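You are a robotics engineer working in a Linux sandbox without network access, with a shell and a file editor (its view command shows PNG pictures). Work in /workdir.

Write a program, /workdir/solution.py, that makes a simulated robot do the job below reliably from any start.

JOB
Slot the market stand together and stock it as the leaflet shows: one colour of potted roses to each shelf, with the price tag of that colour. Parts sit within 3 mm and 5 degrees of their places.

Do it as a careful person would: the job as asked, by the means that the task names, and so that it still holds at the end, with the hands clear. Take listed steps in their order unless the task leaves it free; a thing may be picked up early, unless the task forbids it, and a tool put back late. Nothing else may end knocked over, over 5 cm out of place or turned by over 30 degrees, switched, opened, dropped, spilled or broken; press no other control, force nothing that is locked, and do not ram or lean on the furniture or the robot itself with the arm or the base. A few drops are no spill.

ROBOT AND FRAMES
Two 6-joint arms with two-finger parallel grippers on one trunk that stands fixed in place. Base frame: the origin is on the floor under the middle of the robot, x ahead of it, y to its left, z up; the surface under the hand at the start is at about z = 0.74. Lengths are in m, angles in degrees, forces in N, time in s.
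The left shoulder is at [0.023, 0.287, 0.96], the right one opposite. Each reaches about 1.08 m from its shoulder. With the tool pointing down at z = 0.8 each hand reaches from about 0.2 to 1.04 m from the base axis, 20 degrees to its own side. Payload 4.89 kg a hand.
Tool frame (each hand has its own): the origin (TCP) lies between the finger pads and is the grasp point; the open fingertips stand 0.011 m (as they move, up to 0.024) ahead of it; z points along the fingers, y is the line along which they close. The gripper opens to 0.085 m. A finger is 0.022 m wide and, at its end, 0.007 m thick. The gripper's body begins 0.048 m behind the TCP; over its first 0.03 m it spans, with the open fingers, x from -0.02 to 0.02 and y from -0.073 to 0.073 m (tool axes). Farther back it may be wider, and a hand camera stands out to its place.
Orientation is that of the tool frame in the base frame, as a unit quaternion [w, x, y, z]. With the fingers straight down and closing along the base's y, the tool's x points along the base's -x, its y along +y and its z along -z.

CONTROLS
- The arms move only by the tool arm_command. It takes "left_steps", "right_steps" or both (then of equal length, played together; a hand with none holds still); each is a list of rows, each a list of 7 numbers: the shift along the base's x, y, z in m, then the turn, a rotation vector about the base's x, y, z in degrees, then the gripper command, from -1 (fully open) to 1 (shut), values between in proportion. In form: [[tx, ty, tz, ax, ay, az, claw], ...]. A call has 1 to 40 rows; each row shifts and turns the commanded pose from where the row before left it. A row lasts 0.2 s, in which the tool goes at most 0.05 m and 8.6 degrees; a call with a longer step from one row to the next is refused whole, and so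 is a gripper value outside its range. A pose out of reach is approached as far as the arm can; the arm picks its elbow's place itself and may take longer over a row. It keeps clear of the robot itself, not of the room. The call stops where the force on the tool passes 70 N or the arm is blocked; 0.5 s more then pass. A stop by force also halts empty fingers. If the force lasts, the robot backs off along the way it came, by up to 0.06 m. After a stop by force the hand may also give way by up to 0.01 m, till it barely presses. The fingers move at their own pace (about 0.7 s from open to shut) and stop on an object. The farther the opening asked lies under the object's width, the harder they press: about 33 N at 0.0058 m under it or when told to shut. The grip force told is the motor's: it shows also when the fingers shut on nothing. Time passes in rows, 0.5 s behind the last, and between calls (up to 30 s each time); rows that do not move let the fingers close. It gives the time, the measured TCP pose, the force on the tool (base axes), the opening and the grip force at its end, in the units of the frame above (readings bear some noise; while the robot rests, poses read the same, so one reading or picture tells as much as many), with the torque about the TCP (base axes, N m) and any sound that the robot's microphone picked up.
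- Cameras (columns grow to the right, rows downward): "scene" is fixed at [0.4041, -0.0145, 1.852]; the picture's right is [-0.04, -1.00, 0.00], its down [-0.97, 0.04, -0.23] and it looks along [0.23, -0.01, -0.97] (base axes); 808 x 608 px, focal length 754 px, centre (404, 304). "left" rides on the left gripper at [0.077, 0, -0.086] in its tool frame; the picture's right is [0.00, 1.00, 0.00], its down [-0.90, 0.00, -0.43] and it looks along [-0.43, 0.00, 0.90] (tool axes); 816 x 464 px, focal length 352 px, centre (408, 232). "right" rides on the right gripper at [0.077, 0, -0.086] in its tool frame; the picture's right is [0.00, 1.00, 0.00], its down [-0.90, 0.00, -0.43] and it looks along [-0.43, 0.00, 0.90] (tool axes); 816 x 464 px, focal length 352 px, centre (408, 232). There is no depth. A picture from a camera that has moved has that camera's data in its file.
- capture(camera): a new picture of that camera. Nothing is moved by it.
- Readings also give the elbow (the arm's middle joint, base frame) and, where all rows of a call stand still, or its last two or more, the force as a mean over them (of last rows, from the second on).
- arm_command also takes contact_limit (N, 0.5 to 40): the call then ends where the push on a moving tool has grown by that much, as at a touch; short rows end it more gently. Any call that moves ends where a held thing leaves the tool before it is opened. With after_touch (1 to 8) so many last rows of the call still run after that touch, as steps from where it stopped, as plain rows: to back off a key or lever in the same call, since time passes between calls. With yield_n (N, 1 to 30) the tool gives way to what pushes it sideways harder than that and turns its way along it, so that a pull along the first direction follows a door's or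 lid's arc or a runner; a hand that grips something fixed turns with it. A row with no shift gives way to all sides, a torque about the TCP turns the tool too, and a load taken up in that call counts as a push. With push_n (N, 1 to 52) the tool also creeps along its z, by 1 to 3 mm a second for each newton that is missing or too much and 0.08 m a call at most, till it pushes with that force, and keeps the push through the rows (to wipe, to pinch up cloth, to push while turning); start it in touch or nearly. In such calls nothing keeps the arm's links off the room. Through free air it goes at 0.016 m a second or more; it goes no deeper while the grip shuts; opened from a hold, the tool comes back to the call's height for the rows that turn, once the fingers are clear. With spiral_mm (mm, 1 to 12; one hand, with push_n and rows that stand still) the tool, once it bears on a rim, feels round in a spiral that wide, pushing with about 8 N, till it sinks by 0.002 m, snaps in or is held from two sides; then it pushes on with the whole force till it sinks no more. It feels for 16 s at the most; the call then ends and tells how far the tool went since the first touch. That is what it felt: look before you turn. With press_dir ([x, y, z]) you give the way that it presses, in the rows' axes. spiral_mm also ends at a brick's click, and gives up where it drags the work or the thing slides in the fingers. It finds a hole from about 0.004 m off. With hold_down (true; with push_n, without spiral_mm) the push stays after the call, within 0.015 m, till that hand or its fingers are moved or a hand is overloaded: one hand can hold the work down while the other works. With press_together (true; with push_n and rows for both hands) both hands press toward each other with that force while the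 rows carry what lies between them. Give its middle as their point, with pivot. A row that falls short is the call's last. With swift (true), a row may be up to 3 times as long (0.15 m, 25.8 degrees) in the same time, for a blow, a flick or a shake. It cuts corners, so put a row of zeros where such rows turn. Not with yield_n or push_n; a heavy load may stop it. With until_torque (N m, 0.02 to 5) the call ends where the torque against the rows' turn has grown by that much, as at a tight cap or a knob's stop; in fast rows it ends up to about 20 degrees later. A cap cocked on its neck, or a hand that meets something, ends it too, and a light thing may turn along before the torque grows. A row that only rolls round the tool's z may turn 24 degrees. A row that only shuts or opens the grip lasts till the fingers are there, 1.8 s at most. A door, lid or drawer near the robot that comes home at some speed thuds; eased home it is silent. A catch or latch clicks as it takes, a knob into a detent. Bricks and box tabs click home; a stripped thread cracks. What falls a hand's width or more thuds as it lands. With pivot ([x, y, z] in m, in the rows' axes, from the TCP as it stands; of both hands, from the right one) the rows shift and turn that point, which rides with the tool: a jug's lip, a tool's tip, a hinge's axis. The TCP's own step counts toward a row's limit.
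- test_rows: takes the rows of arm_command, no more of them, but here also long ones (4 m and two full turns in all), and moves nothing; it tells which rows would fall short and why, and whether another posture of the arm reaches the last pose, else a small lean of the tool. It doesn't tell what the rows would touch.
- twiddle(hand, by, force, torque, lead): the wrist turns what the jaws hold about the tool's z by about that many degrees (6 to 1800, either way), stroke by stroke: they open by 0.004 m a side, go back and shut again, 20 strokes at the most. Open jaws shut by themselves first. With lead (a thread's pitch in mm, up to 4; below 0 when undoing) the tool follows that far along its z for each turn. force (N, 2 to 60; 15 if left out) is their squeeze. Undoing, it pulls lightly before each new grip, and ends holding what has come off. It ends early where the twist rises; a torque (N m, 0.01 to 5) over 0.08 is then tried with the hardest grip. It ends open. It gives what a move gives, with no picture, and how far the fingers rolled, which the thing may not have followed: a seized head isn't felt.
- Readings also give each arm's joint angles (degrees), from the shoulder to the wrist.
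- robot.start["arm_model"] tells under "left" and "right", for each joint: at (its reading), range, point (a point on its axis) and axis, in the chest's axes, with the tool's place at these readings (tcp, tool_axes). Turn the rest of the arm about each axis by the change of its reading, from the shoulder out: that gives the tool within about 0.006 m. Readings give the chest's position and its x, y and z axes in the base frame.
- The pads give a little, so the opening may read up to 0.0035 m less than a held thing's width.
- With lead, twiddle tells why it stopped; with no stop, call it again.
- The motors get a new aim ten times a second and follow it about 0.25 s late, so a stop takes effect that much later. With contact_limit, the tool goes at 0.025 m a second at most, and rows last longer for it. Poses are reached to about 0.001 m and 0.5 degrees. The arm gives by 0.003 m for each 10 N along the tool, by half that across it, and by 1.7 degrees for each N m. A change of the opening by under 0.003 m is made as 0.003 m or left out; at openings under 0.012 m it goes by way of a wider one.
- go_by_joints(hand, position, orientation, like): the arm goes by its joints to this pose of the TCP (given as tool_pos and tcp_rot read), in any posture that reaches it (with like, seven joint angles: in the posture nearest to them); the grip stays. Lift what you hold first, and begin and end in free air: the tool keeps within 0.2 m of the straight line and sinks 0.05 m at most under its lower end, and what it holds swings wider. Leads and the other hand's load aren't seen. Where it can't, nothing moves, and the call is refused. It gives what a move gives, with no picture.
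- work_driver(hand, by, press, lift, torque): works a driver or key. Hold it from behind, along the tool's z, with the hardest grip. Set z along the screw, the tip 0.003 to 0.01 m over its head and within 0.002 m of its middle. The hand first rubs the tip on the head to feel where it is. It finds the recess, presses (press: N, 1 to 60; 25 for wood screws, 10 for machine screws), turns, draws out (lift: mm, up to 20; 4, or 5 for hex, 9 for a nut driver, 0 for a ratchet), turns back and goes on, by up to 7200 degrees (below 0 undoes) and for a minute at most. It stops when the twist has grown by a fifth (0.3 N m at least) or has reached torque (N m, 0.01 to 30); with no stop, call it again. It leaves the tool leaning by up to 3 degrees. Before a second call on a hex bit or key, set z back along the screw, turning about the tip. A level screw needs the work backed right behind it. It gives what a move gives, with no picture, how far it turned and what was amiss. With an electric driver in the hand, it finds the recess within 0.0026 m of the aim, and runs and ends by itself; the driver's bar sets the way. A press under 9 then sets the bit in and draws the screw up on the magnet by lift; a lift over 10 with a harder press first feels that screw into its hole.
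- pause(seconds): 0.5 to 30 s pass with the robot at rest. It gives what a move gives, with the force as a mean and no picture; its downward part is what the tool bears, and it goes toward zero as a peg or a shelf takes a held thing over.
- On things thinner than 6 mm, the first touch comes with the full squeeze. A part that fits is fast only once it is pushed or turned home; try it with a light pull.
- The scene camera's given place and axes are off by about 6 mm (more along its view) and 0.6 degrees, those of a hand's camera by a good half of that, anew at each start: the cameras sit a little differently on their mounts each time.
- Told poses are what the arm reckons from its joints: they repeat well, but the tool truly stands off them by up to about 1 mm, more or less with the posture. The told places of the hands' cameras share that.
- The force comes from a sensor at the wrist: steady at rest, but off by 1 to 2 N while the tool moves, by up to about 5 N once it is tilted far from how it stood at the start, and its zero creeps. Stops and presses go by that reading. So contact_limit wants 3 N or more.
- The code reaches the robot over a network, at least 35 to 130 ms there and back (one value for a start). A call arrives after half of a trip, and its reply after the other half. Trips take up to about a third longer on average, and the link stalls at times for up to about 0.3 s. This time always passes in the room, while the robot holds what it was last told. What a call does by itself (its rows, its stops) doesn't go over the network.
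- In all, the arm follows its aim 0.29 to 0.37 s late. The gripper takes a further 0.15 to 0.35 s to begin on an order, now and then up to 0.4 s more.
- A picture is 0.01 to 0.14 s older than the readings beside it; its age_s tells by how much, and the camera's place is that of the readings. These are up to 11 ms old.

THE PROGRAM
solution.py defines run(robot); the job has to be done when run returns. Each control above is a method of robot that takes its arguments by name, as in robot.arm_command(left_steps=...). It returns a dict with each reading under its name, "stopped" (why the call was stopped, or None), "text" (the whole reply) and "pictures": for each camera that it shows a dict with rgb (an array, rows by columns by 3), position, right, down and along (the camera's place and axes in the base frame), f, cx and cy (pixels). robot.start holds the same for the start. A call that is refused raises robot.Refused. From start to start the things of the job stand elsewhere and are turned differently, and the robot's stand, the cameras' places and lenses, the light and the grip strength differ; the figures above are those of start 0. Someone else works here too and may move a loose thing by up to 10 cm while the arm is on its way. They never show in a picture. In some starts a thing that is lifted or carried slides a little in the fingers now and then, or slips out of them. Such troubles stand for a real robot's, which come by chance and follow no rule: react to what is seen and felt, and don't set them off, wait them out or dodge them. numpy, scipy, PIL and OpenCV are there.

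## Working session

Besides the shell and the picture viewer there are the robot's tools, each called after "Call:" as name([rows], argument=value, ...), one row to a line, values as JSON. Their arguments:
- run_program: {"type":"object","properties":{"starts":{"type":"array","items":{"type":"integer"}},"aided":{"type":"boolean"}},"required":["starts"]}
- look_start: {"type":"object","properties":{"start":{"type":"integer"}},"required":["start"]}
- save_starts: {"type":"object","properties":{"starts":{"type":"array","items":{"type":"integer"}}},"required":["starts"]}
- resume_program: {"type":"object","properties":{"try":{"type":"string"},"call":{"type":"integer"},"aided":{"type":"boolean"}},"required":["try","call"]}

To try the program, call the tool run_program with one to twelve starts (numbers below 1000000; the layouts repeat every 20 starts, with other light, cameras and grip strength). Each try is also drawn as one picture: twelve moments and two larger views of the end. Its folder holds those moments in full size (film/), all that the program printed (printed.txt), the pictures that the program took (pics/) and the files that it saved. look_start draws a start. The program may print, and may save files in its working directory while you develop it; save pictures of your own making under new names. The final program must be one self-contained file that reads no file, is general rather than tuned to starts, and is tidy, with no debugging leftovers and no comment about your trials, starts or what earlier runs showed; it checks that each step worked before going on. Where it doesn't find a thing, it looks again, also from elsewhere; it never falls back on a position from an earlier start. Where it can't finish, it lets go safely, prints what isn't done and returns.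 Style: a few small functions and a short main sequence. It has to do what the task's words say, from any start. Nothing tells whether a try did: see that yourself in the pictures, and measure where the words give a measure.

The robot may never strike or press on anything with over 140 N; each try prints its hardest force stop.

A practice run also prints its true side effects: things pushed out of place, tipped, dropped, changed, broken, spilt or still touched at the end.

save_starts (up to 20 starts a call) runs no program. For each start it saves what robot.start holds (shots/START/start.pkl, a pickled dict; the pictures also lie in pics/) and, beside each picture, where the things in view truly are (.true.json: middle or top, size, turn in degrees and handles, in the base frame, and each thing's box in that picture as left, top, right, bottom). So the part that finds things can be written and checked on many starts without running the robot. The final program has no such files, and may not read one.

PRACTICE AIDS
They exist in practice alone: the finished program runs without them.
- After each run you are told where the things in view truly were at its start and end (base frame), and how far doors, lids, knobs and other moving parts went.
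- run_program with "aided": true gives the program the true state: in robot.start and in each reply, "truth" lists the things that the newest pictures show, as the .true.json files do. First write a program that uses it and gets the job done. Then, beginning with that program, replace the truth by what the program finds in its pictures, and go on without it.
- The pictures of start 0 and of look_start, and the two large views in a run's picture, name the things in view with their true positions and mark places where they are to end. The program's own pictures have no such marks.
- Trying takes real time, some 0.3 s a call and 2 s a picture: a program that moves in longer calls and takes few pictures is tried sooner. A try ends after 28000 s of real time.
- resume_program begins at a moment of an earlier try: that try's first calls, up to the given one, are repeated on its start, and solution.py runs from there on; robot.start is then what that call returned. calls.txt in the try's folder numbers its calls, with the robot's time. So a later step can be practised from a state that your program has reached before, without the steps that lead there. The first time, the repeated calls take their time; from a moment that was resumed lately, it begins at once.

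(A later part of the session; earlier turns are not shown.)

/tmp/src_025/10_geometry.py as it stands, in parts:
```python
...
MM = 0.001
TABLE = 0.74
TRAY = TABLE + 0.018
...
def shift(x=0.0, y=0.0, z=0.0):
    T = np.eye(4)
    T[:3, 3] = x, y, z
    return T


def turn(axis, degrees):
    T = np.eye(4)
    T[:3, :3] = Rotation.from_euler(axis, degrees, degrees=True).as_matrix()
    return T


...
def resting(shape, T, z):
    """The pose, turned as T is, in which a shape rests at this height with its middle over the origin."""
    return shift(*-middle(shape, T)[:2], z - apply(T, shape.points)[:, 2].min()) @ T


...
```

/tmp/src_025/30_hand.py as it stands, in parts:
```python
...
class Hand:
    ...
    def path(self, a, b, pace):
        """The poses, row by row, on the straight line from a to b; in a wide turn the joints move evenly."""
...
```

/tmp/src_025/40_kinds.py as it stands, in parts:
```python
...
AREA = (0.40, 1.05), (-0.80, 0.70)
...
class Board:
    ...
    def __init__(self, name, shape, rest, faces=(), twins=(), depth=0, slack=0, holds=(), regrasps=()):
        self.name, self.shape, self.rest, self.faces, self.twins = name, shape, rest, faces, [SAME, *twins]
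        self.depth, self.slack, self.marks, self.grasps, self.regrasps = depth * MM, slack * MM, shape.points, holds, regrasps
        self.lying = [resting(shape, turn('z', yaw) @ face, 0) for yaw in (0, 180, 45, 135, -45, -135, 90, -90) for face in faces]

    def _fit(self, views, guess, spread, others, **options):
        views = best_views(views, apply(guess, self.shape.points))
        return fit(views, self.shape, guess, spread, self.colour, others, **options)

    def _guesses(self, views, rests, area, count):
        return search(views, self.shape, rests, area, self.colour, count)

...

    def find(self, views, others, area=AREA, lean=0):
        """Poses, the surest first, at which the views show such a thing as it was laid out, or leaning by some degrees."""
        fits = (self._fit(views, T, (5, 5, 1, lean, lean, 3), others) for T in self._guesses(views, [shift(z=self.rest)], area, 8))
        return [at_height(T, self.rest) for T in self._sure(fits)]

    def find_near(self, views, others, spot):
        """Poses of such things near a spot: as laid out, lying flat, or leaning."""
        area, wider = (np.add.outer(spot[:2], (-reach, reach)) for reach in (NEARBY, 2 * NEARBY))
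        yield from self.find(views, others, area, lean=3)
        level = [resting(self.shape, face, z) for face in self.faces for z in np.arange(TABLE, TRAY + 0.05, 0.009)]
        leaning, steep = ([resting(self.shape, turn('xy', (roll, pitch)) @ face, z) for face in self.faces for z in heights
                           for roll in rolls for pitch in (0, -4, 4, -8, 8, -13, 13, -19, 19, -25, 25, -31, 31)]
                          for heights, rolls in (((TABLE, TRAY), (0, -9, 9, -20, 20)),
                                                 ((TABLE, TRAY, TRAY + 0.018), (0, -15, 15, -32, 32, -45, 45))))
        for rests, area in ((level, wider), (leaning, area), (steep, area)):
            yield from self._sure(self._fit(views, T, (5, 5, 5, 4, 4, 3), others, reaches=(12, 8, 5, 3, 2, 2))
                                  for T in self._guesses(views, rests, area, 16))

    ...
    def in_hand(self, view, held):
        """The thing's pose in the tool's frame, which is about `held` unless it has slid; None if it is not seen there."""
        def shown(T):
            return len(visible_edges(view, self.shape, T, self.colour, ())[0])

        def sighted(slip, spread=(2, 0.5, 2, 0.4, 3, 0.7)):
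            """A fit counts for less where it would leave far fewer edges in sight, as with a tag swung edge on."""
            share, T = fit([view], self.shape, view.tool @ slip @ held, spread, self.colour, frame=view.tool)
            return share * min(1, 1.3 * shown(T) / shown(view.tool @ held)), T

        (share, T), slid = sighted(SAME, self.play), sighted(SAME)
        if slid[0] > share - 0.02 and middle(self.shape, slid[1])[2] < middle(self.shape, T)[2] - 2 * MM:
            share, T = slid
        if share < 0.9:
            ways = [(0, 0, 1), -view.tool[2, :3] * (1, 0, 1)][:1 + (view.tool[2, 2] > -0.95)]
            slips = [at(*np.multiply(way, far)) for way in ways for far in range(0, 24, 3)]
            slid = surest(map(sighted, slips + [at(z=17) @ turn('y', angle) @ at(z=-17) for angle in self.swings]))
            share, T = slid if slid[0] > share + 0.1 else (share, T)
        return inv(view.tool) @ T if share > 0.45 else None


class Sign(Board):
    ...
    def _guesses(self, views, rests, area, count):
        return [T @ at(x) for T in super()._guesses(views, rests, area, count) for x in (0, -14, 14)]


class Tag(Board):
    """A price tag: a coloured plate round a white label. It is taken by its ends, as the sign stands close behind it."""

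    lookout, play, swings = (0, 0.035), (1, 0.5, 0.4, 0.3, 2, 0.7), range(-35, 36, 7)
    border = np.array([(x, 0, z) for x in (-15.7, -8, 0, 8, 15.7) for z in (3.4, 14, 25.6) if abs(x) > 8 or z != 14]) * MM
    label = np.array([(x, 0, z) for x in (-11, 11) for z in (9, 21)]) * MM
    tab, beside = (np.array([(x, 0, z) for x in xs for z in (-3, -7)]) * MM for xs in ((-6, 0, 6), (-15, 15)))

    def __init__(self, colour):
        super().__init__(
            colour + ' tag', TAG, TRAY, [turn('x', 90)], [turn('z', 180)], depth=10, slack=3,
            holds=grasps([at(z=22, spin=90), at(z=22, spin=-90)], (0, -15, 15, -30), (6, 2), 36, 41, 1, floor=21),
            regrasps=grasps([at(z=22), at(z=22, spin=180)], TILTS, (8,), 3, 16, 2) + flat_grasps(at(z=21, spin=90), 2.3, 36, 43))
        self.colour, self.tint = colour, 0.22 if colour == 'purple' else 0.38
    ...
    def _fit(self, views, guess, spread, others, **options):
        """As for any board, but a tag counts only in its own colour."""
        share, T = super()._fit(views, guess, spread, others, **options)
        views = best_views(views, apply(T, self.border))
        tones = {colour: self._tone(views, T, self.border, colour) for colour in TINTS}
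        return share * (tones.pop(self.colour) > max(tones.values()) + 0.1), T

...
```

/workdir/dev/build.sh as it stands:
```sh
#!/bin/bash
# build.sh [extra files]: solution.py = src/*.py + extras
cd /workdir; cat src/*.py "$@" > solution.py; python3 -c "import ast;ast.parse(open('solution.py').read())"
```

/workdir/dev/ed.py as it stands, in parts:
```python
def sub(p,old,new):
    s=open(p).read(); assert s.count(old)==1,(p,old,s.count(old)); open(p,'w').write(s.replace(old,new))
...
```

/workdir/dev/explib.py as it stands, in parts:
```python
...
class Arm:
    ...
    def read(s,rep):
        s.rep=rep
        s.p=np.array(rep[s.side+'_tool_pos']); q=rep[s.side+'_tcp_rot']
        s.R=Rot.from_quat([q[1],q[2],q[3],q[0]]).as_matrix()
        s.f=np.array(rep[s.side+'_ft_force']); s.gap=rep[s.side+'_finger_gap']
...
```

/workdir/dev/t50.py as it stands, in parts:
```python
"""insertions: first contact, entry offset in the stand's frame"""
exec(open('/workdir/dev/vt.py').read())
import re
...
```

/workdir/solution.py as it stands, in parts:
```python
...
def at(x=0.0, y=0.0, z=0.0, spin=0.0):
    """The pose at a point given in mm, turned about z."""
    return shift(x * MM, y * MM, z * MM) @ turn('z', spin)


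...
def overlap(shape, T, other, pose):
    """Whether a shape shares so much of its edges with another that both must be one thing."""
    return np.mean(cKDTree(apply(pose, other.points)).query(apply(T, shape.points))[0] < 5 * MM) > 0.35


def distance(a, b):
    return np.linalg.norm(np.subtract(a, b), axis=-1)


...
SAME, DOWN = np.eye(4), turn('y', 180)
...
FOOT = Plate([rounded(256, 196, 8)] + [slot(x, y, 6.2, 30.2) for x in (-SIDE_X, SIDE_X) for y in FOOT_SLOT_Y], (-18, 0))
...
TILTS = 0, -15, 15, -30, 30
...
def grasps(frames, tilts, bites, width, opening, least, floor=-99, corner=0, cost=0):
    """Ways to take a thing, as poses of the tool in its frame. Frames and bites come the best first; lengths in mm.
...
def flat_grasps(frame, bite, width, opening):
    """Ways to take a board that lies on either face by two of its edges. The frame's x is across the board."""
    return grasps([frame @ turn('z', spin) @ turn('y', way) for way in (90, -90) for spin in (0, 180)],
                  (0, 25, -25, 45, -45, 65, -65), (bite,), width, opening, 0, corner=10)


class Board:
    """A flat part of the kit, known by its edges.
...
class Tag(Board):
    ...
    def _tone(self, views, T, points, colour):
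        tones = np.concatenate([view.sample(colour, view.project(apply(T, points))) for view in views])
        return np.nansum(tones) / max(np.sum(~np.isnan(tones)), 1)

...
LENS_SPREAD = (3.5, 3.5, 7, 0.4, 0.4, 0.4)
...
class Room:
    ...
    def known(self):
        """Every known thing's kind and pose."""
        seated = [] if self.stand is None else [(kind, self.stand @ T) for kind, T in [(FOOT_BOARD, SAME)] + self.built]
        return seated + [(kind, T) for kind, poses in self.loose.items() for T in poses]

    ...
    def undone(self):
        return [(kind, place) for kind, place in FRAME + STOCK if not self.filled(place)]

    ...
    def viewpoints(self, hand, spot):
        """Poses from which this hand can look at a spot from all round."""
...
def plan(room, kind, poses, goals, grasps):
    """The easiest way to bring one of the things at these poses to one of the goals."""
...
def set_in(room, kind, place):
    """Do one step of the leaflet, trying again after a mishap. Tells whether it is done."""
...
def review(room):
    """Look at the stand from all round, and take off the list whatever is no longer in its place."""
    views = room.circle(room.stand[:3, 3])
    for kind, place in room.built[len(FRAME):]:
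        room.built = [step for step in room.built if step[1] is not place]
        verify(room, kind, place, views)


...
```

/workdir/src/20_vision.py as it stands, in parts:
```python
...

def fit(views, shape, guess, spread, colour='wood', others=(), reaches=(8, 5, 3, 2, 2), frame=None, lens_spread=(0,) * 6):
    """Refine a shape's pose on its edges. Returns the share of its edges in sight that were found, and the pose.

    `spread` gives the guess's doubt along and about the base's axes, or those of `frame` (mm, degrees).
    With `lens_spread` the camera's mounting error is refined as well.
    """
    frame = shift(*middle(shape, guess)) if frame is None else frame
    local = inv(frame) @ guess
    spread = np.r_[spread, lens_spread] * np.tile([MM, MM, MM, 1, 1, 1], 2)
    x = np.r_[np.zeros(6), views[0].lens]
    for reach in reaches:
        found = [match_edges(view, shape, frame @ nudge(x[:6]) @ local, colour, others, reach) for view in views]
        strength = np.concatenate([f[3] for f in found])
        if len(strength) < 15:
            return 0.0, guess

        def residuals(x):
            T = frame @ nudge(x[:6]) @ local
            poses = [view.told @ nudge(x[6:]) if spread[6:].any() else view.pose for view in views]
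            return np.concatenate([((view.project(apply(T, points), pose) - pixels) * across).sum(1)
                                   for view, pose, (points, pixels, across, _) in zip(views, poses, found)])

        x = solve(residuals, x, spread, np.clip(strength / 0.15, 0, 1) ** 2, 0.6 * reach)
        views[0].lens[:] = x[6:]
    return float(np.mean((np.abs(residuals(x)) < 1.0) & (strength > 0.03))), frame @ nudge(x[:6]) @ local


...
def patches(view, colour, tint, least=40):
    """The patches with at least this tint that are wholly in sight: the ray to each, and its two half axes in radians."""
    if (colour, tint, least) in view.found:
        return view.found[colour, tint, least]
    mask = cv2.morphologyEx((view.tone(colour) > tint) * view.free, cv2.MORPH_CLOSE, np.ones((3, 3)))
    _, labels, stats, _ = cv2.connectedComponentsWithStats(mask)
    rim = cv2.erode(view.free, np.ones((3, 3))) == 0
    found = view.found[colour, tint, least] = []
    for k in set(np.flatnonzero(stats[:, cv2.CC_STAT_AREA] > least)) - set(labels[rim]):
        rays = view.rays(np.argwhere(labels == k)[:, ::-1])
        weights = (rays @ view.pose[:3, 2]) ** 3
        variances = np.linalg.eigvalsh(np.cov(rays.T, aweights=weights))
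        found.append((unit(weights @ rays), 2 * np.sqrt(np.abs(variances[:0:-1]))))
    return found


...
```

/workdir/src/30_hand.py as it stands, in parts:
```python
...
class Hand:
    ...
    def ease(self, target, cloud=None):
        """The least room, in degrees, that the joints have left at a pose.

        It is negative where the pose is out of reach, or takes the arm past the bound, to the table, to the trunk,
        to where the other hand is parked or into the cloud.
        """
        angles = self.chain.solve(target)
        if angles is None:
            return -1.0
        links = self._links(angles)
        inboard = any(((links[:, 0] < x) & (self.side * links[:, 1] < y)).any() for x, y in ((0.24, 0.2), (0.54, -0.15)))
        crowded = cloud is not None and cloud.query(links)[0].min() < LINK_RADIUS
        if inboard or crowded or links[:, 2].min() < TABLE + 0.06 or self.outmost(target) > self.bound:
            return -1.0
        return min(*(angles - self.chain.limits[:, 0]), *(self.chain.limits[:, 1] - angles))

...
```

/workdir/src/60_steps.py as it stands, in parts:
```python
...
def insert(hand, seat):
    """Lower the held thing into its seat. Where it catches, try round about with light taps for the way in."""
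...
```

```bash
cd /workdir; cat src/60_steps.py; cat dev/trace.py
```

```text
# ---------------------------------------------------------------- choosing a hand and a grasp

PICK_LOOK = 60
HARD = 9
Plan = namedtuple('Plan', 'cost hand pose twin grasp goal', defaults=[None] * 5)


def lookout(kind, seat):
    """The tool's pose over a seat from which the camera sees both the held thing and the stand."""
    aside, height = kind.lookout
    return shift(*aside * seat[:2, 0], kind.depth + height) @ seat


def early(grasp, held):
    """How far over its seat a thing is let go, so that the fingertips stay above their floor."""
    return max(grasp.floor - lowest(finger_boxes(grasp.opening), inv(held)).min(), 0)


def strain(hand, pose, above, boxes, cloud, ground):
    """How awkward it is to bring the gripper's boxes to a pose and away again; infinite if the arm can't."""
    ease = hand.ease(pose, cloud)
    if ease < 4 or (ease := min(ease, hand.ease(above))) < 4:
        return np.inf
    swept = [raised(pose, h) for h in (0, 0.01, 0.025, 0.05, 0.09)] + [pose @ at(z=-20), pose @ at(z=-45)]
    swept += [raised(above, h) for h in (0, 0.04, 0.1)]
    heights, fingers = lowest(boxes, pose), boxes[:, 2, 1] > 0  # the fingertips may just touch the ground
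    room = min(clearance(boxes, swept, cloud), *np.where(fingers, 3 * (heights - ground) + 5 * MM, heights - TRAY))
    return max(25 - ease, 0) / 10 + max(5 - room / MM, 0) / 2 + max(-room / MM, 0) * 2


def plan(room, kind, poses, goals, grasps):
    """The easiest way to bring one of the things at these poses to one of the goals."""
    def from_above(T):
        return T[2, 2] < 0.05 and abs(T[2, 1]) < 0.6

    options, strains, clouds = [], {}, [room.cloud(but=pose) for pose in poses]
    for (k, pose), twin, grasp in itertools.product(enumerate(poses), kind.twins, grasps):
        start = pose @ twin @ grasp.pose
        if from_above(start) and early(grasp, inv(grasp.pose)) < kind.depth * 0.65:
            cost = grasp.cost + 4 * sum(np.abs(start - snag).max() < 0.3 and distance(start[:3, 3], snag[:3, 3]) < 0.015
                                        for snag in room.snags)
            for hand, goal in itertools.product(room.hands, goals):
                across = max(0, -hand.side * (pose[1, 3] - room.stand[1, 3])) / 0.1
                turning = np.arccos(np.clip(np.sum((pose @ twin * goal)[:3, :3]) / 2 - 0.5, -1, 1)) / np.pi
                options.append((Plan(cost + across + turning, hand, pose, twin, grasp, goal), k))
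    best = Plan(np.inf)
    for option, k in sorted(options, key=lambda pair: pair[0].cost):
        cost, hand, pose, twin, grasp, goal = option
        start, end = pose @ twin @ grasp.pose, raised(goal @ grasp.pose, early(grasp, inv(grasp.pose)))
        ground = TRAY if apply(pose, kind.shape.points)[:, 2].min() > TRAY - 4 * MM else TABLE
        for T, above, floor in ((start, start @ at(z=-PICK_LOOK), ground), (end, lookout(kind, end), TRAY)):
            key = hand, k, grasp.opening, *(T[:3] * 500).round().flat
            if cost < min(best.cost, 3 * HARD) and key not in strains:
                strains[key] = strain(hand, T, above, gripper_boxes(grasp.opening, filled=T is start), clouds[k], floor)
            cost += strains.get(key, np.inf)
        if cost < min(best.cost, 3 * HARD):
            best = option._replace(cost=cost)
    return best


# ---------------------------------------------------------------- picking and placing

RINGS = [(0, 0)] + disc(0, 0, 1.2 * MM, 6) + disc(0, 0, 2.3 * MM, 9)


def pick(room, kind, choice):
    """Look at the thing once more and take it. Returns the hand."""
    _, hand, pose, twin, grasp, _ = choice
    spot, hand.grasp = middle(kind.shape, pose), grasp
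    hand.grip(grasp.opening, wait=False)
    view = room.look_from(hand, pose @ twin @ grasp.pose @ at(z=-PICK_LOOK))
    room.forget(kind, spot, MM)
    room.snags.append(pose @ twin @ grasp.pose)
    seen = kind.confirm(view, pose, room.things())
    if seen is None:
        raise Trouble('it is not where it was', spot)
    target, advance = seen @ twin @ grasp.pose, finger_reach(grasp.width) - finger_reach(grasp.opening)
    if hand.go(target @ at(z=8 - PICK_LOOK), target, pace=0.005, contact_limit=5):
        if (inv(hand.pose) @ target)[2, 3] > grasp.spare + MM:
            hand.go(target @ at(z=-PICK_LOOK))
            raise Trouble('the fingers met something', spot)
        hand.go(hand.aim @ shift(z=-advance))
    hand.grip(max(grasp.width - kind.squeeze, 0))
    hand.load, hand.origin, hand.held = kind, seen @ twin, inv(grasp.pose)
    hand.held[[0, 2], 3] = (inv(hand.pose) @ hand.origin)[[0, 2], 3]
    if not hand.holds():
        hand.release()
        raise Trouble('the fingers did not close on it', spot)
    room.snags.pop()
    if laid_out(kind, pose):
        vacate(room, kind, seen)
    return hand


def laid_out(kind, pose):
    return pose[2, 2] > 0.99 and abs(pose[2, 3] - kind.rest) < MM


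def vacate(room, kind, pose):
    """Note the places that a thing has left free. A side's slots take it either way round, and they also take tags."""
    if kind is SIDE_BOARD:
        room.vacant[SIDE] += [pose, pose @ at(spin=180)]
        room.vacant[TAG] += [pose @ at(0, y, 0, spin=90) for y in FOOT_SLOT_Y]
        room.vacant[ROSE].append(shift(*pose[:3, 3] + 0.022 * unit(room.stand[:3, 3] - pose[:3, 3])))
    elif kind.shape is not TAG:
        room.vacant[kind.shape].append(pose)


def sight_load(hand, view):
    """Take from a view how the held thing sits in the fingers."""
    held = hand.load.in_hand(view, hand.held)
    if held is None:
        raise Trouble('it is not seen in the fingers')
    hand.held = held


def lay_down(room, hand, goal):
    """Set the held thing down at a pose on the tray."""
    kind, view = hand.load, room.look_from(hand, raised(goal @ inv(hand.held), 0.035))
    with contextlib.suppress(Trouble):
        sight_load(hand, view)
    with contextlib.suppress(Trouble):
        insert(hand, goal @ inv(hand.held))
    hand.release()
    room.loose[kind].append(goal)


def rearrange(room, kind, poses, worth):
    """Move a thing that is hard to take to a free place: upright, or else lying handily. Tells whether it did."""
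    places = room.vacant[kind.shape]
    for pose in sorted(poses, key=lambda T: laid_out(kind, T)):
        cloud = room.cloud(but=pose)
        gaps = [cloud.query(middle(kind.shape, T))[0] for T in places]
        free = [places[k] for k in np.argsort(gaps)[-4:] if gaps[k] > 0.03]
        if not free or laid_out(kind, pose) and any(distance(pose[:3, 3], T[:3, 3]) < 5 * MM for T in places):
            continue
        upright = [T @ twin for T in free for twin in kind.twins]
        choice = plan(room, kind, [pose], upright, kind.regrasps)
        if choice.cost > HARD:
            lying = (T @ rest for rest in kind.lying for T in ([room.stand @ at(20)] if kind is SIDE_BOARD else free))
            handy = (T for T in lying if plan(room, kind, [T], upright, kind.regrasps).cost < HARD - 2)
            choice = min(choice, plan(room, kind, [pose], list(itertools.islice(handy, 4)), kind.regrasps), key=lambda c: c.cost)
        if choice.cost < worth:
            lay_down(room, pick(room, kind, choice), choice.goal)
            return True
    return False


def by_stand(room, spot):
    return distance(spot[:2], room.stand[:2, 3]) < 0.17


def fetch(room, kind, goal):
    """Take a thing for this goal; one that may lie on the stand or on others comes first. Returns the hand."""
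    if not room.loose[kind]:
        room.seek([kind])
    if not room.loose[kind]:
        raise Trouble('it is not to be seen')
    for moves_left in reversed(range(6)):
        poses = [T for T in room.loose[kind] if by_stand(room, middle(kind.shape, T))
                 or kind.colour == 'wood' and not laid_out(kind, T)] or room.loose[kind]
        choice = plan(room, kind, poses, [goal], kind.grasps)
        if choice.cost < HARD or not moves_left or not (
                rearrange(room, kind, room.loose[kind], HARD + 3) or rearrange(room, kind, poses, choice.cost - 3)):
            break
    if choice.hand is None:
        room.forget(kind, spot := middle(kind.shape, poses[-1]), MM)
        raise Trouble('it is out of reach', spot)
    return pick(room, kind, choice)


def line_up(room, hand, place):
    """Look at the held thing and the stand in one picture. Returns the tool's pose with the thing in its place."""
    kind = hand.load
    view = room.look_from(hand, lookout(kind, room.stand @ place @ inv(hand.held)))
    sight_load(hand, view)
    if early(hand.grasp, hand.held) > kind.depth * 0.75:
        raise Trouble('it sits too deep in the fingers')
    room.sight_stand([view], (kind.shape, view.tool @ hand.held))
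    if kind is SIDE_BOARD:
        gauge(room, hand, place)
    return room.stand @ place @ inv(hand.held)


def gauge(room, hand, place):
    """Touch the foot beside its slots with the held side: seen edge on, it may have slid down unnoticed."""
    beside = raised(room.stand @ shift(*0.9 * place[:3, 3]) @ inv(hand.held), hand.load.depth)
    hand.go(at_height(beside, hand.aim[2, 3]))
    hand.go(raised(beside, -5 * MM), pace=0.004, contact_limit=4)
    slid = hand.pose[2, 3] - beside[2, 3]
    if abs(slid) > 2 * MM:
        hand.held = inv(hand.pose) @ raised(hand.pose @ hand.held, -slid)
    hand.go(raised(hand.aim, 9 * MM))


def hover(hand, pose):
    """Come down to a pose close over a seat, and correct the arm until it reads right there."""
    way = at_height(pose, hand.aim[2, 3] - 3 * MM), pose
    for _ in range(3):
        if hand.go(*way, pace=0.005, contact_limit=5):
            raise Trouble('it met something on the way down')
        if distance(hand.pose[:2, 3], pose[:2, 3]) < 0.6 * MM:
            return
        hand.aim, way = shift(*(hand.pose - hand.aim)[:3, 3]) @ hand.aim, [pose]


def sink(hand, *targets, **options):
    """Take the held thing down through these poses. One that can swing in the fingers is then looked at."""
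    hand.go(*targets, **options)
    if hand.load.swings:
        seen = hand.load.in_hand(hand.look(), hand.held)
        if seen is None or distance(seen[:3, 3], hand.held[:3, 3]) > 2 * MM:
            raise Trouble('it has shifted in the fingers')
    return hand.pose[2, 3]


def insert(hand, seat):
    """Lower the held thing into its seat. Where it catches, try round about with light taps for the way in."""
    kind, stop = hand.load, early(hand.grasp, hand.held)
    z, home = np.inf, seat[2, 3] + max(kind.slack, min(stop + 1.5 * MM, kind.depth - 2.2 * MM))
    hover(hand, raised(seat, kind.depth + 4 * MM))
    for _ in range(5):
        z = rim = min(z, sink(hand, raised(seat, stop or -1.5 * MM), pace=0.0025, contact_limit=4))
        for x, y in RINGS:
            if z >= home:
                over = at_height(shift(x, y) @ seat, rim + 1.3 * MM)
                z = sink(hand, at_height(hand.aim, over[2, 3]), over, raised(over, -3.7 * MM))
            if z < home:
                return
            if z < rim - 1.1 * MM:
                seat = shift(x, y) @ seat
                break
            rim = max(rim, z)
        else:
            break
    raise Trouble('it does not go in')


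def put(room, hand, place):
    """Bring the held thing into its place and let go; after a miss, look again."""
    for tries_left in reversed(range(4)):
        try:
            insert(hand, line_up(room, hand, place))
            return hand.release()
        except Trouble as trouble:
            if not (hand.load and tries_left):
                raise
            if trouble.spot is not None:
                room.sight_stand(room.circle(trouble.spot))


def verify(room, kind, place, views, within=3 * MM):
    """Count a step as done if the views show the thing in its place. One that sits badly there is noted as loose."""
    room.sight_stand(views, (kind.shape, room.stand @ place))
    goal = room.stand @ place
    room.forget(kind, middle(kind.shape, goal), 0.02)
    seen = kind.over_seat(views, goal, room.things())
    if seen is not None and distance(apply(seen, kind.marks), apply(goal, kind.marks)).max() < within:
        room.built.append((kind, place))
        return True
    if seen is not None and kind not in ROSES.values():
        room.loose[kind].append(seen)
    return False


def check(room, kind, hand, place):
    """Look at the thing just set in."""
    goal = room.stand @ place
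    if kind.colour == 'wood':
        target = shift(*room.stand[:2, 3], goal[2, 3] + 0.15 + 0.08 * (kind is SIDE_BOARD)) @ turn('y', 10) @ DOWN
    else:
        target = raised(hand.aim, 0.04)
    if not verify(room, kind, place, [room.look_from(hand, target)]):
        room.note(kind, [raised(goal, kind.depth / 2)])  # for the hands to keep clear of, till it is looked at again
        raise Trouble('it does not sit in its place', middle(kind.shape, goal))


def recover(room, kind, place, spot):
    """After a mishap, put back what is held and look at the spot: the thing may even be in its place."""
    for hand in room.hands:
        if hand.load:
            spot = middle(hand.load.shape, hand.origin)
            lay_down(room, hand, hand.origin)
            room.forget(kind, spot, MM)
    if spot is not None:
        views = room.circle(spot)
        if by_stand(room, spot):
            verify(room, kind, place, views)
        room.rescan(views, spot, [kind])
        room.seek([kind])


def set_in(room, kind, place):
    """Do one step of the leaflet, trying again after a mishap. Tells whether it is done."""
    spot = None
    for tries_left in reversed(range(6)):
        try:
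            recover(room, kind, place, spot)
            if tries_left and not room.filled(place):
                hand = fetch(room, kind, room.stand @ place)
                put(room, hand, place)
                check(room, kind, hand, place)
            break
        except Trouble as trouble:
            print(f'{kind.name}: {trouble}')
            spot = None if room.filled(place) else trouble.spot
    return room.filled(place)


def review(room):
    """Look at the stand from all round, farther off, and take off the list whatever is no longer in its place."""
    views = room.circle(room.stand[:3, 3])
    for kind, place in room.built[len(FRAME):]:
        room.built = [step for step in room.built if step[1] is not place]
        verify(room, kind, place, views, within=5 * MM)


def withdraw(room):
    """Set down anything still held, take the hands clear and tell what is not done."""
    for hand in room.hands:
        with contextlib.suppress(Trouble, room.robot.Refused):
            if hand.load:
                hand.go(at_height(hand.aim, TRAY), pace=0.005, contact_limit=4)
                hand.release()
            room.park(hand)
    for kind, _ in room.undone():
        print('not done:', kind.name)


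def run(robot):
    room = Room(robot)
    try:
        room.explore()
        if all(set_in(room, kind, place) for kind, place in FRAME):
            for _ in range(2):
                if [set_in(room, kind, place) for kind, place in room.undone()]:
                    review(room)
    except (Trouble, robot.Refused) as trouble:
        print('stopped:', trouble)
    withdraw(room)

# ======== dev tracing
import time, os, pickle, traceback
np.set_printoptions(precision=2,suppress=True,linewidth=170)
_S={'n':0,'t':0,'room':None,'seat':None,'rep':{}}
_RESUME=None
_DROP={}
def P(*a):
    with open('log.txt','a') as f: print('[%d %.0f]'%(_S['n'],_S['t']),*a,file=f)
_K=np.array([1e3,1e3,1e3,1,1,1])
def mm6(T): return as_six(T)*_K
def heading(T): return np.degrees(np.arctan2(T[1, 0], T[0, 0]))
def xyzh(T): return np.r_[T[:3,3]*1e3,heading(T)]
class _Robot:
    def __init__(s,r): s.r=r; s.start=r.start; s.Refused=r.Refused
    def __getattr__(s,name):
        def call(**k):
            rep=getattr(s.r,name)(**k); _S['n']+=1; _S['t']=rep.get('clock',_S['t'])
            if name!='capture': _S['rep']=rep; _S['truth']=rep.get('truth')
            else:
                c=k['camera']; _S[c]=_S.get(c,0)+1; P('  capture',c)
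                h=getattr(_S['room'],c,None)
                _S.setdefault('caps',[]).append(dict(n=_S['n'],cam=c,k=_S[c],gap=h and h.gap,tcp=h and h.pose[:3,3],truth=rep.get('truth')))
                pickle.dump(_S['caps'],open('caps.pkl','wb'))
            return rep
        return call
def _wrap(name,before=None,after=None,owner=None):
    f=getattr(owner,name) if owner else globals()[name]
    def g(*a,**k):
        if before: before(*a,**k)
        t=time.time()
        try: r=f(*a,**k)
        except Trouble as e:
            _S['seat']=None
            if not getattr(e,'told',0): P('TROUBLE in',name,e,None if e.spot is None else (e.spot*1e3).round())
            e.told=1; raise
        _S['dt']=time.time()-t
        try: after and after(r,*a,**k)
        except Exception as e: P('tracefail',name,e)
        return r
    setattr(owner,name,g) if owner else globals().update({name:g})
def _sent(r,h,steps,**o):
    rep=_S['rep']
    if not steps: return
    extra=[l for l in rep['text'].split('\n') if not l.startswith(('left','right','chest','clock','stopped','stops so')) and l.strip()]
    if o or r or extra or len(steps)==1 or _S['seat'] is not None:
        P('   ',h.name[0],len(steps),'CL%d'%o['contact_limit'] if o else '',(h.pose[:3,3]*1e3).round(1) if _S['seat'] is None else 'e %s'%(step_to(_S['seat'],h.pose)*_K).round(1),'F',np.array(rep[h.name+'_ft_force']),'gap %.1f'%(h.gap*1e3),'TOUCH' if r and 'changed by as much' in r else (r or '')[:110],*extra)
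_wrap('send',after=_sent,owner=Hand)
def _snap(room,*a):
    st=dict(stand=room.stand,built=[i for i,(k,T) in enumerate(FRAME+STOCK) if room.filled(T)],loose={k.name:v for k,v in room.loose.items()},
            vacant=[room.vacant[s] for s in (ROSE,TAG,SIDE,SHELF,SIGN)],snags=room.snags,
            hands=[(h.lens.copy(),h.claw,h.bound,h.aim,h.chain.__dict__) for h in room.hands])
    pickle.dump(st,open('state_%d.pkl'%_S['n'],'wb'))
def _tilt(T): return np.degrees(np.arccos(np.clip(T[2,2],-1,1)))
def _loose(room,kinds=KINDS): return {k.name:[xyzh(T).round().astype(int).tolist()+(['TILT %.0f'%_tilt(T)] if T[2,2]<0.995 else []) for T in room.loose[k]] for k in kinds if room.loose[k]}
def _lacks(room): return 'LACKS',[k.name for k in KINDS if room.lacks(k)]
_wrap('__init__',lambda room,r:_S.update(room=room),owner=Room)
_wrap('set_in',lambda room,kind,place:(_snap(room),P('=====',kind.name,(place[:3,3]*1e3).round())))
_wrap('plan',after=lambda r,room,kind,*a:P('  plan %.1f'%r.cost,*(() if r.hand is None else (r.hand.name,'at',xyzh(r.pose).round(),'grasp',mm6(r.grasp.pose@DOWN).round(),'tool',mm6(r.pose@r.twin@r.grasp.pose@DOWN).round()))))
for _n in ('fetch','put','check','pick','line_up'): _wrap(_n)
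_wrap('lay_down',lambda room,h,g:P('LAYDOWN',xyzh(g).round(),'tilt %.0f'%_tilt(g)))
_wrap('recover',lambda room,k,p,spot:spot is None or P('RECOVER',(spot*1e3).round()))
_wrap('review',lambda room:(_snap(room),P('===== review')))
_wrap('insert',lambda h,seat:(_S.update(seat=seat,n0=_S['n'])),lambda r,h,seat:(_S.update(seat=None),P('  inserted',h.load.name,'calls',_S['n']-_S['n0'],(step_to(seat,h.pose)*_K).round(1),'early %.1f'%(early(h.grasp,h.held)*1e3))))
_wrap('calibrate',after=lambda r,room,h:P('calib',h.name,len(r),xyzh(room.stand),h.lens*_K,'bound %.3f'%h.bound),owner=Room)
_wrap('take_stock',after=lambda r,room,v:P('stock',len(v),'%.0fs'%_S['dt'],_loose(room),*_lacks(room)),owner=Room)
_wrap('rescan',after=lambda r,room,v,spot,kinds:P('rescan',len(v),(spot*1e3).round(),'%.0fs'%_S['dt'],_loose(room,dict.fromkeys([*ROSES.values(),*kinds])),*_lacks(room)),owner=Room)
_wrap('stray',after=lambda r,room,v,c,vis:r is None or P('stray',c.name,(r*1e3).round()),owner=Room)
_wrap('sight_stand',lambda room,*a:_S.update(stand=room.stand),lambda r,room,v,*a:P('  stand',len(v),'q%.2f'%_S['q'],mm6(inv(_S['stand'])@room.stand)[[0,1,5]]),owner=Room)
_wrap('fit',after=lambda r,*a,**k:_S.update(q=r[0]))
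_d=lambda a,b:None if b is None else mm6(inv(a)@b).round(1)
for _c in (Board,Rose):
    _wrap('over_seat',after=lambda r,k,v,seat,o:P('  over_seat',k.name,_d(seat,r),*(() if r is None else ('miss %.1f'%(1e3*distance(apply(r,k.marks),apply(seat,k.marks)).max()),))),owner=_c)
_wrap('confirm',after=lambda r,k,v,g,o:P('  confirm',k.name,'q%.2f'%_S['q'],_d(g,r)),owner=Board)
_wrap('confirm',after=lambda r,k,v,g,o,within=None:within or P('  confirm',k.name,None if r is None else ((r-g)[:2,3]*1e3).round(1)),owner=Rose)
_wrap('in_hand',after=lambda r,k,v,held:P('  in_hand',k.name,None if r is None else (step_to(held,r)*_K).round(1)),owner=Board)
_line_up=line_up
def line_up(room,hand,place):
    i=[k for k,(_,T) in enumerate(FRAME+STOCK) if T is place][0]
    if _DROP.get(i):
        share,height=_DROP[i].pop(0)
        if height is None:
            def send(steps,**o):
                del hand.send
                hand.send(steps[:max(1,int(round(share*len(steps))))]); P('FORCED DROP at',xyzh(hand.pose).round()); hand.grip(WIDE)
            hand.send=send
            return _line_up(room,hand,place)
        to=lookout(hand.load,room.stand@place@inv(hand.held)); T=stepped(hand.aim,step_to(hand.aim,to)*share)
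        room.travel(hand,at_height(T,max(T[2,3],hand.aim[2,3]+height))); P('FORCED DROP'); hand.grip(WIDE)
    return _line_up(room,hand,place)
_explore=Room.explore
def _restore(room):
    if not _RESUME: return _explore(room)
    st=pickle.load(open(_RESUME,'rb')); kinds={k.name:k for k in KINDS}
    room.stand=st['stand']; room.built=[(FRAME+STOCK)[i] for i in st['built']]; room.loose={kinds[n]:v for n,v in st['loose'].items()}
    room.vacant.update(zip((ROSE,TAG,SIDE,SHELF,SIGN),st['vacant'])); room.snags=st['snags']; room.headroom=LOW
    for h,(lens,claw,bound,aim,ch) in zip(room.hands,st['hands']):
        h.lens[:]=lens; h.claw=claw; h.bound=bound; h.aim=aim; h.chain.__dict__.update(ch)
Room.explore=_restore
_run=run
def run(robot):
    if 'arm_model' not in robot.start: robot.start['arm_model']=pickle.load(open('/workdir/shots/0/start.pkl','rb'))['arm_model']
    try: _run(_Robot(robot)); P('END')
    except Exception:
        P(traceback.format_exc()); print('EXC',traceback.format_exc()[-300:])
_wrap('gauge',lambda room,h,p:_S.update(held=h.held),lambda r,room,h,p:P('  gauge',(step_to(_S['held'],h.held)*_K).round(1)))
_wrap('explore',after=lambda r,room:P('MEM',__import__('resource').getrusage(0).ru_maxrss//1024),owner=Room)
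```

```bash
cd /workdir; dev/build.sh; python3 -m pyflakes solution.py 2>&1 | head; awk 'length>120{c++} END{print c" lines >120"}' solution.py; awk 'length>120{print FILENAME":"FNR": "length}' src/*.py; python3 - <<'E'
import ast,re
src=open('solution.py').read()
t=ast.parse(src)
names=set()
for n in ast.walk(t):
    if isinstance(n,(ast.FunctionDef,ast.ClassDef)): names.add(n.name)
    if isinstance(n,ast.Name) and isinstance(n.ctx,ast.Store): names.add(n.id)
    if isinstance(n,ast.Attribute) and isinstance(n.ctx,ast.Store): names.add(n.attr)
    if isinstance(n,ast.arg): names.add(n.arg)
for n in sorted(names):
    if len(re.findall(r'\b'+n+r'\b',src))<2: print('once:',n)
E
grep -n -i -E "trial|start [0-9]|earlier|debug|truth|open\(|pickle" solution.py
```

```text
python3.13: No module named pyflakes
26 lines >120
src/20_vision.py:190: 122
src/20_vision.py:278: 122
src/30_hand.py:104: 121
src/40_kinds.py:45: 126
src/40_kinds.py:46: 130
src/40_kinds.py:59: 123
src/40_kinds.py:60: 131
src/40_kinds.py:68: 123
src/40_kinds.py:87: 123
src/40_kinds.py:115: 121
src/40_kinds.py:118: 122
src/40_kinds.py:126: 129
src/40_kinds.py:146: 133
src/40_kinds.py:150: 136
src/40_kinds.py:153: 140
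src/40_kinds.py:169: 136
src/40_kinds.py:232: 123
src/40_kinds.py:265: 127
src/40_kinds.py:266: 121
src/50_room.py:12: 122
src/50_room.py:57: 130
src/50_room.py:133: 123
src/50_room.py:148: 121
src/50_room.py:157: 124
src/50_room.py:178: 129
src/60_steps.py:144: 129
```

```bash
cd /workdir; cp -r src /tmp/src_pretidy; cat dev/ed.py; cat > /tmp/tidy.py <<'E'
import sys; sys.path.insert(0,'/workdir/dev')
from ed import *
sub(V,"def fit(views, shape, guess, spread, colour='wood', others=(), reaches=(8, 5, 3, 2, 2), frame=None, lens_spread=(0,) * 6):",
"def fit(views, shape, guess, spread, colour='wood', others=(), reaches=(8, 5, 3, 2, 2), frame=None,\n        lens_spread=(0,) * 6):")
sub(V,'"""The patches with at least this tint that are wholly in sight: the ray to each, and its two half axes in radians."""',
'"""The patches of at least this tint that are wholly in sight: the ray to each, and its half axes in radians."""')
sub(H,"""        inboard = any(((links[:, 0] < x) & (self.side * links[:, 1] < y)).any() for x, y in ((0.24, 0.2), (0.54, -0.15)))
""","""        inboard = any(((links[:, 0] < x) & (self.side * links[:, 1] < y)).any()
                      for x, y in ((0.24, 0.2), (0.54, -0.15)))
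""")
sub(K,"""        self.depth, self.slack, self.marks, self.grasps, self.regrasps = depth * MM, slack * MM, shape.points, holds, regrasps
        self.lying = [resting(shape, turn('z', yaw) @ face, 0) for yaw in (0, 180, 45, 135, -45, -135, 90, -90) for face in faces]
""","""        self.depth, self.slack, self.marks = depth * MM, slack * MM, shape.points
        self.grasps, self.regrasps = holds, regrasps
        self.lying = [resting(shape, turn('z', yaw) @ face, 0)
                      for yaw in (0, 180, 45, 135, -45, -135, 90, -90) for face in faces]
""")
sub(K,'''        """Poses, the surest first, at which the views show such a thing as it was laid out, or leaning by some degrees."""
        fits = (self._fit(views, T, (5, 5, 1, lean, lean, 3), others) for T in self._guesses(views, [shift(z=self.rest)], area, 8))
''','''        """Poses, the surest first, at which the views show such a thing as laid out, or leaning by some degrees."""
        fits = (self._fit(views, T, (5, 5, 1, lean, lean, 3), others)
                for T in self._guesses(views, [shift(z=self.rest)], area, 8))
''')
sub(K,"""        leaning, steep = ([resting(self.shape, turn('xy', (roll, pitch)) @ face, z) for face in self.faces for z in heights
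                           for roll in rolls for pitch in (0, -4, 4, -8, 8, -13, 13, -19, 19, -25, 25, -31, 31)]
                          for heights, rolls in (((TABLE, TRAY), (0, -9, 9, -20, 20)),
                                                 ((TABLE, TRAY, TRAY + 0.018), (0, -15, 15, -32, 32, -45, 45))))
""","""        leaning = self._leaning((TABLE, TRAY), (0, -9, 9, -20, 20))
        steep = self._leaning((TABLE, TRAY, TRAY + 0.018), (0, -15, 15, -32, 32, -45, 45))
""")
sub(K,"""    def find(self, views, others, area=AREA, lean=0):
""","""    def _leaning(self, heights, rolls):
        return [resting(self.shape, turn('xy', (roll, pitch)) @ face, z) for face in self.faces for z in heights
                for roll in rolls for pitch in (0, -4, 4, -8, 8, -13, 13, -19, 19, -25, 25, -31, 31)]

    def find(self, views, others, area=AREA, lean=0):
""")
sub(K,'''"""The thing's pose in the tool's frame, which is about `held` unless it has slid; None if it is not seen there."""''',
'''"""The thing's pose in the tool's frame, about `held` unless it has slid; None if it is not seen there."""''')
sub(K,"""    border = np.array([(x, 0, z) for x in (-15.7, -8, 0, 8, 15.7) for z in (3.4, 14, 25.6) if abs(x) > 8 or z != 14]) * MM
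""","""    border = MM * np.array([(x, 0, z) for x in (-15.7, -8, 0, 8, 15.7) for z in (3.4, 14, 25.6)
                            if abs(x) > 8 or z != 14])
""") if False else None
E
sed -n '112,128p;144,154p;169p;232p;262,267p' src/40_kinds.py; for l in 12 57 133 148 157 178; do sed -n ${l}p src/50_room.py; done; sed -n 144p src/60_steps.py
```

```text
def sub(p,old,new):
    s=open(p).read(); assert s.count(old)==1,(p,old,s.count(old)); open(p,'w').write(s.replace(old,new))
G,V,H,K,R,S=['/workdir/src/'+n for n in ('10_geometry.py','20_vision.py','30_hand.py','40_kinds.py','50_room.py','60_steps.py')]


class Tag(Board):
    """A price tag: a coloured plate round a white label. It is taken by its ends, as the sign stands close behind it."""

    lookout, play, swings = (0, 0.035), (1, 0.5, 0.4, 0.3, 2, 0.7), range(-35, 36, 7)
    border = np.array([(x, 0, z) for x in (-15.7, -8, 0, 8, 15.7) for z in (3.4, 14, 25.6) if abs(x) > 8 or z != 14]) * MM
    label = np.array([(x, 0, z) for x in (-11, 11) for z in (9, 21)]) * MM
    tab, beside = (np.array([(x, 0, z) for x in xs for z in (-3, -7)]) * MM for xs in ((-6, 0, 6), (-15, 15)))

    def __init__(self, colour):
        super().__init__(
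            colour + ' tag', TAG, TRAY, [turn('x', 90)], [turn('z', 180)], depth=10, slack=3,
            holds=grasps([at(z=22, spin=90), at(z=22, spin=-90)], (0, -15, 15, -30), (6, 2), 36, 41, 1, floor=21),
            regrasps=grasps([at(z=22), at(z=22, spin=180)], TILTS, (8,), 3, 16, 2) + flat_grasps(at(z=21, spin=90), 2.3, 36, 43))
        self.colour, self.tint = colour, 0.22 if colour == 'purple' else 0.38


        def tabbed(T):
            return sum(self._tone(views, T, self.tab, tone) - self._tone(views, T, self.beside, tone) for tone in ('wood', 'yellow'))

        for point in spots(views, self.colour, self.tint, (15, 0), (30, 25)):
            if distance(point[:2], spot[:2]) < NEARBY:
                guesses = (shift(*point) @ turn('xz', (lean, yaw)) @ at(z=-14) for lean in (0, 30, 60, 90) for yaw in range(0, 360, 10))
                fits = [self._fit(views, T, (3, 3, 3, 12, 12, 8), others) for T in sorted(guesses, key=hue)[-12:]]
                for T in self._sure(fits)[:1]:
                    fits = [self._fit(views, T @ flip, (3, 3, 3, 12, 12, 8), others, reaches=(3, 2, 2)) for flip in (SAME, at(z=28) @ DOWN)]
                    yield surest((share + tabbed(T), T) for share, T in fits)[1]
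    regrasps = grasps([at(z=22, spin=90)], (0, -25, 25, -42, 50, -70, 70, -90, 90, -110, 110, -135, 135, -160, 160), (11, 5), 32, 42, 1)
        from_above = axis @ unit(view.eye - guess[:3, 3]) > 0.8  # the petals' rim, which is higher, then gives the outline
SHELF_BOARD = Board(
    'shelf', SHELF, TRAY + 0.012, [SAME], [at(z=6) @ turn('x', 180)], depth=8, slack=1.8,
    holds=grasps([at(x, 0, 3, spin) for x in (0, -40, 40) for spin in (0, 180)], TILTS, (12, 3), 45, 58, 0)
    + grasps([at(x, 0, 3, spin) for x in (5.5, -47.5) for spin in (90, -90)], (0,), (6, 3), 36, 42, 0, cost=2),  # by two holes
    regrasps=grasps([at(x, 0, 3, spin) for x in (0, -40, 40, -105, 105) for spin in (0, 180)], TILTS, (8, 3), 45, 52, 0))
SIGN_BOARD = Sign(
    """The least distance, negative inside, from a cloud's points to boxes that ride with the tool through these poses."""
            if not any(other.colour == kind.colour and overlap(kind.shape, T, other.shape, pose) for other, pose in self.known()):
        hand, targets = max(((hand, self.viewpoints(hand, spot)) for hand in hands), key=lambda pair: min(len(pair[1]), 4))
                    share, foot = fit(chosen, FOOT, foot, (10, 10, 3, 0, 0, 2), reaches=reaches, lens_spread=LENS_SPREAD)
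        """Find the foot and all parts. The foot looks the same both ways round: its front is taken toward the right arm."""
            if all(low < v < high for v, (low, high) in zip(spot, AREA)) and 9 * MM < size[0] * distance(spot, view.eye) < 0.04 \
            choice = min(choice, plan(room, kind, [pose], list(itertools.islice(handy, 4)), kind.regrasps), key=lambda c: c.cost)
```

```bash
cd /workdir; python3 - <<'E'
s=open('/tmp/tidy.py').read()
s=s[:s.index('sub(K,"""    border = np.array')]
s+=r'''
sub(K,"""It is taken by its ends, as the sign stands close behind it.""","""It is taken by its ends, as the sign stands just behind.""")
sub(K,"""    border = np.array([(x, 0, z) for x in (-15.7, -8, 0, 8, 15.7) for z in (3.4, 14, 25.6) if abs(x) > 8 or z != 14]) * MM
""","""    border = np.array([(x, 0, z) for x in (-15.7, -8, 0, 8, 15.7) for z in (3.4, 14, 25.6)
                       if abs(x) > 8 or z != 14]) * MM
""")
sub(K,"""            regrasps=grasps([at(z=22), at(z=22, spin=180)], TILTS, (8,), 3, 16, 2) + flat_grasps(at(z=21, spin=90), 2.3, 36, 43))
""","""            regrasps=grasps([at(z=22), at(z=22, spin=180)], TILTS, (8,), 3, 16, 2)
            + flat_grasps(at(z=21, spin=90), 2.3, 36, 43))
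""")
sub(K,"""            return sum(self._tone(views, T, self.tab, tone) - self._tone(views, T, self.beside, tone) for tone in ('wood', 'yellow'))
""","""            return sum(self._tone(views, T, self.tab, tone) - self._tone(views, T, self.beside, tone)
                       for tone in ('wood', 'yellow'))
""")
sub(K,"""                guesses = (shift(*point) @ turn('xz', (lean, yaw)) @ at(z=-14) for lean in (0, 30, 60, 90) for yaw in range(0, 360, 10))
""","""                guesses = (shift(*point) @ turn('xz', (lean, yaw)) @ at(z=-14)
                           for lean in (0, 30, 60, 90) for yaw in range(0, 360, 10))
""")
sub(K,"""                    fits = [self._fit(views, T @ flip, (3, 3, 3, 12, 12, 8), others, reaches=(3, 2, 2)) for flip in (SAME, at(z=28) @ DOWN)]
""","""                    fits = [self._fit(views, T @ flip, (3, 3, 3, 12, 12, 8), others, reaches=(3, 2, 2))
                            for flip in (SAME, at(z=28) @ DOWN)]
""")
sub(K,"""    regrasps = grasps([at(z=22, spin=90)], (0, -25, 25, -42, 50, -70, 70, -90, 90, -110, 110, -135, 135, -160, 160), (11, 5), 32, 42, 1)
""","""    regrasps = grasps([at(z=22, spin=90)], (0, -25, 25, -42, 50, -70, 70, -90, 90, -110, 110, -135, 135, -160, 160),
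                      (11, 5), 32, 42, 1)
""")
sub(K,"# the petals' rim, which is higher, then gives the outline","# the petals' higher rim then gives the outline")
sub(K,"""SHELF_BOARD = Board(
""","""SHELF_BOARD = Board(  # taken by its long edges, or else by two holes
""")
sub(K,""", cost=2),  # by two holes
    regrasps=grasps([at(x, 0, 3, spin) for x in (0, -40, 40, -105, 105) for spin in (0, 180)], TILTS, (8, 3), 45, 52, 0))
""",""", cost=2),
    regrasps=grasps([at(x, 0, 3, spin) for x in (0, -40, 40, -105, 105) for spin in (0, 180)],
                    TILTS, (8, 3), 45, 52, 0))
""")
sub(R,"from a cloud's points to boxes that ride with the tool through these poses.","from a cloud to boxes that ride with the tool through these poses.")
sub(R,"""            if not any(other.colour == kind.colour and overlap(kind.shape, T, other.shape, pose) for other, pose in self.known()):
""","""            if not any(other.colour == kind.colour and overlap(kind.shape, T, other.shape, pose)
                       for other, pose in self.known()):
""")
sub(R,"""        hand, targets = max(((hand, self.viewpoints(hand, spot)) for hand in hands), key=lambda pair: min(len(pair[1]), 4))
""","""        options = [(hand, self.viewpoints(hand, spot)) for hand in hands]
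        hand, targets = max(options, key=lambda pair: min(len(pair[1]), 4))
""")
sub(R,"""                    share, foot = fit(chosen, FOOT, foot, (10, 10, 3, 0, 0, 2), reaches=reaches, lens_spread=LENS_SPREAD)
""","""                    share, foot = fit(chosen, FOOT, foot, (10, 10, 3, 0, 0, 2), reaches=reaches,
                                      lens_spread=LENS_SPREAD)
""")
sub(R,"Find the foot and all parts. The foot looks the same both ways round: its front is taken toward the right arm.","Find the foot and all parts. The foot is the same both ways round: its front is taken toward the right.")
sub(R,"""            if all(low < v < high for v, (low, high) in zip(spot, AREA)) and 9 * MM < size[0] * distance(spot, view.eye) < 0.04 \\
""","""            if all(low < v < high for v, (low, high) in zip(spot, AREA)) \\
                    and 9 * MM < size[0] * distance(spot, view.eye) < 0.04 \\
""")
sub(S,"""            choice = min(choice, plan(room, kind, [pose], list(itertools.islice(handy, 4)), kind.regrasps), key=lambda c: c.cost)
""","""            detour = plan(room, kind, [pose], list(itertools.islice(handy, 4)), kind.regrasps)
            choice = detour if detour.cost < choice.cost else choice
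""")
sub(S,"""            for _ in range(2):
                if [set_in(room, kind, place) for kind, place in room.undone()]:
                    review(room)
""","""            stock(room)
""")
sub(S,"""def withdraw(room):
""","""def stock(room):
    \"\"\"Set in the roses and tags, look the stand over, and make good what is then amiss.\"\"\"
    for _ in range(2):
        if steps := room.undone():
            for kind, place in steps:
                set_in(room, kind, place)
            review(room)


def withdraw(room):
""")
'''
open('/tmp/tidy.py','w').write(s)
E
python3 /tmp/tidy.py && dev/build.sh && awk 'length>120{print FILENAME":"FNR": "length}' src/*.py; diff -r /tmp/src_pretidy src | grep -c '^[<>]'; tail -45 solution.py; python3 -c "import solution; print('ok')"; cat dev/t14.py | head -30
```

```text
92
            break
        except Trouble as trouble:
            print(f'{kind.name}: {trouble}')
            spot = None if room.filled(place) else trouble.spot
    return room.filled(place)


def review(room):
    """Look at the stand from all round, farther off, and take off the list whatever is no longer in its place."""
    views = room.circle(room.stand[:3, 3])
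    for kind, place in room.built[len(FRAME):]:
        room.built = [step for step in room.built if step[1] is not place]
        verify(room, kind, place, views, within=5 * MM)


def stock(room):
    """Set in the roses and tags, look the stand over, and make good what is then amiss."""
    for _ in range(2):
        if steps := room.undone():
            for kind, place in steps:
                set_in(room, kind, place)
            review(room)


def withdraw(room):
    """Set down anything still held, take the hands clear and tell what is not done."""
    for hand in room.hands:
        with contextlib.suppress(Trouble, room.robot.Refused):
            if hand.load:
                hand.go(at_height(hand.aim, TRAY), pace=0.005, contact_limit=4)
                hand.release()
            room.park(hand)
    for kind, _ in room.undone():
        print('not done:', kind.name)


def run(robot):
    room = Room(robot)
    try:
        room.explore()
        if all(set_in(room, kind, place) for kind, place in FRAME):
            stock(room)
    except (Trouble, robot.Refused) as trouble:
        print('stopped:', trouble)
    withdraw(room)
ok
"""offline plan feasibility over layouts"""
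exec(open('/workdir/dev/vt.py').read())
def layout(s):
    room=Room(FakeRobot(s)); th=truth(s)
    P=lambda t,z:shift(*t['centre'][:2],z)@turn('z',t['yaw'])
    get=lambda n:[t for t in th if t['name']==n]
    foot=P(get('stand foot')[0],TRAY); toward=room.right.chain.points[0]-foot[:3,3]
    room.stand=foot@turn('z',180*(foot[:3,1]@toward>0))
    sides=sorted([P(t,TRAY) for t in get('stepped side')],key=lambda T:-T[1,3])
    if len(sides)==1: sides.append(sides[0]@at(45))
    room.loose[SIDE_BOARD]=sides
    sh=sorted([P(t,TRAY+.012) for t in get('stand shelf')],key=lambda T:T[1,3])
    while len(sh)<3: sh.append(sh[-1]@at(0,72.5))
    room.loose[SHELF_BOARD]=sh
    room.loose[SIGN_BOARD]=[at_height(sh[0]@at(0,-68.5),TRAY)]
    tags=sorted([P(t,TRAY) for t in get('price tag')],key=lambda T:T[1,3])
    while len(tags)<3: tags.append(tags[-1]@at(62*np.sign(tags[-1][1,0])))
    for c,T in zip(('red','yellow','purple'),tags): room.loose[TAGS[c]]=[T]
    roses=[]
    for t in get('potted rose'):
        if t['tilt']>45: T=shift(*t['centre'][:2],0)@turn('z',t['yaw'])@resting(ROSE,turn('x',90),TABLE)
        else: T=shift(*t['centre'][:2],t['foot_top_z'][0])
        roses.append(T)
    while len(roses)<9: roses.append(roses[0]@at(0,0,0)) if False else None; break
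    rng=np.random.default_rng(s); rng.shuffle(roses)
    for i,T in enumerate(roses): room.loose[ROSES[COLOURS[i%3]]].append(T)
    sc=mkview(f'/workdir/shots/{s}/pics/000_scene.png',None); room.right.bound=max(table_end(sc,-1),.575,-sides[1][1,3]+.22)+.005; room.left.bound=max(table_end(sc,1),sh[2][1,3]+.21)+.005
    return room
if __name__=='__main__':
  def pick(room,kind,ch):
```

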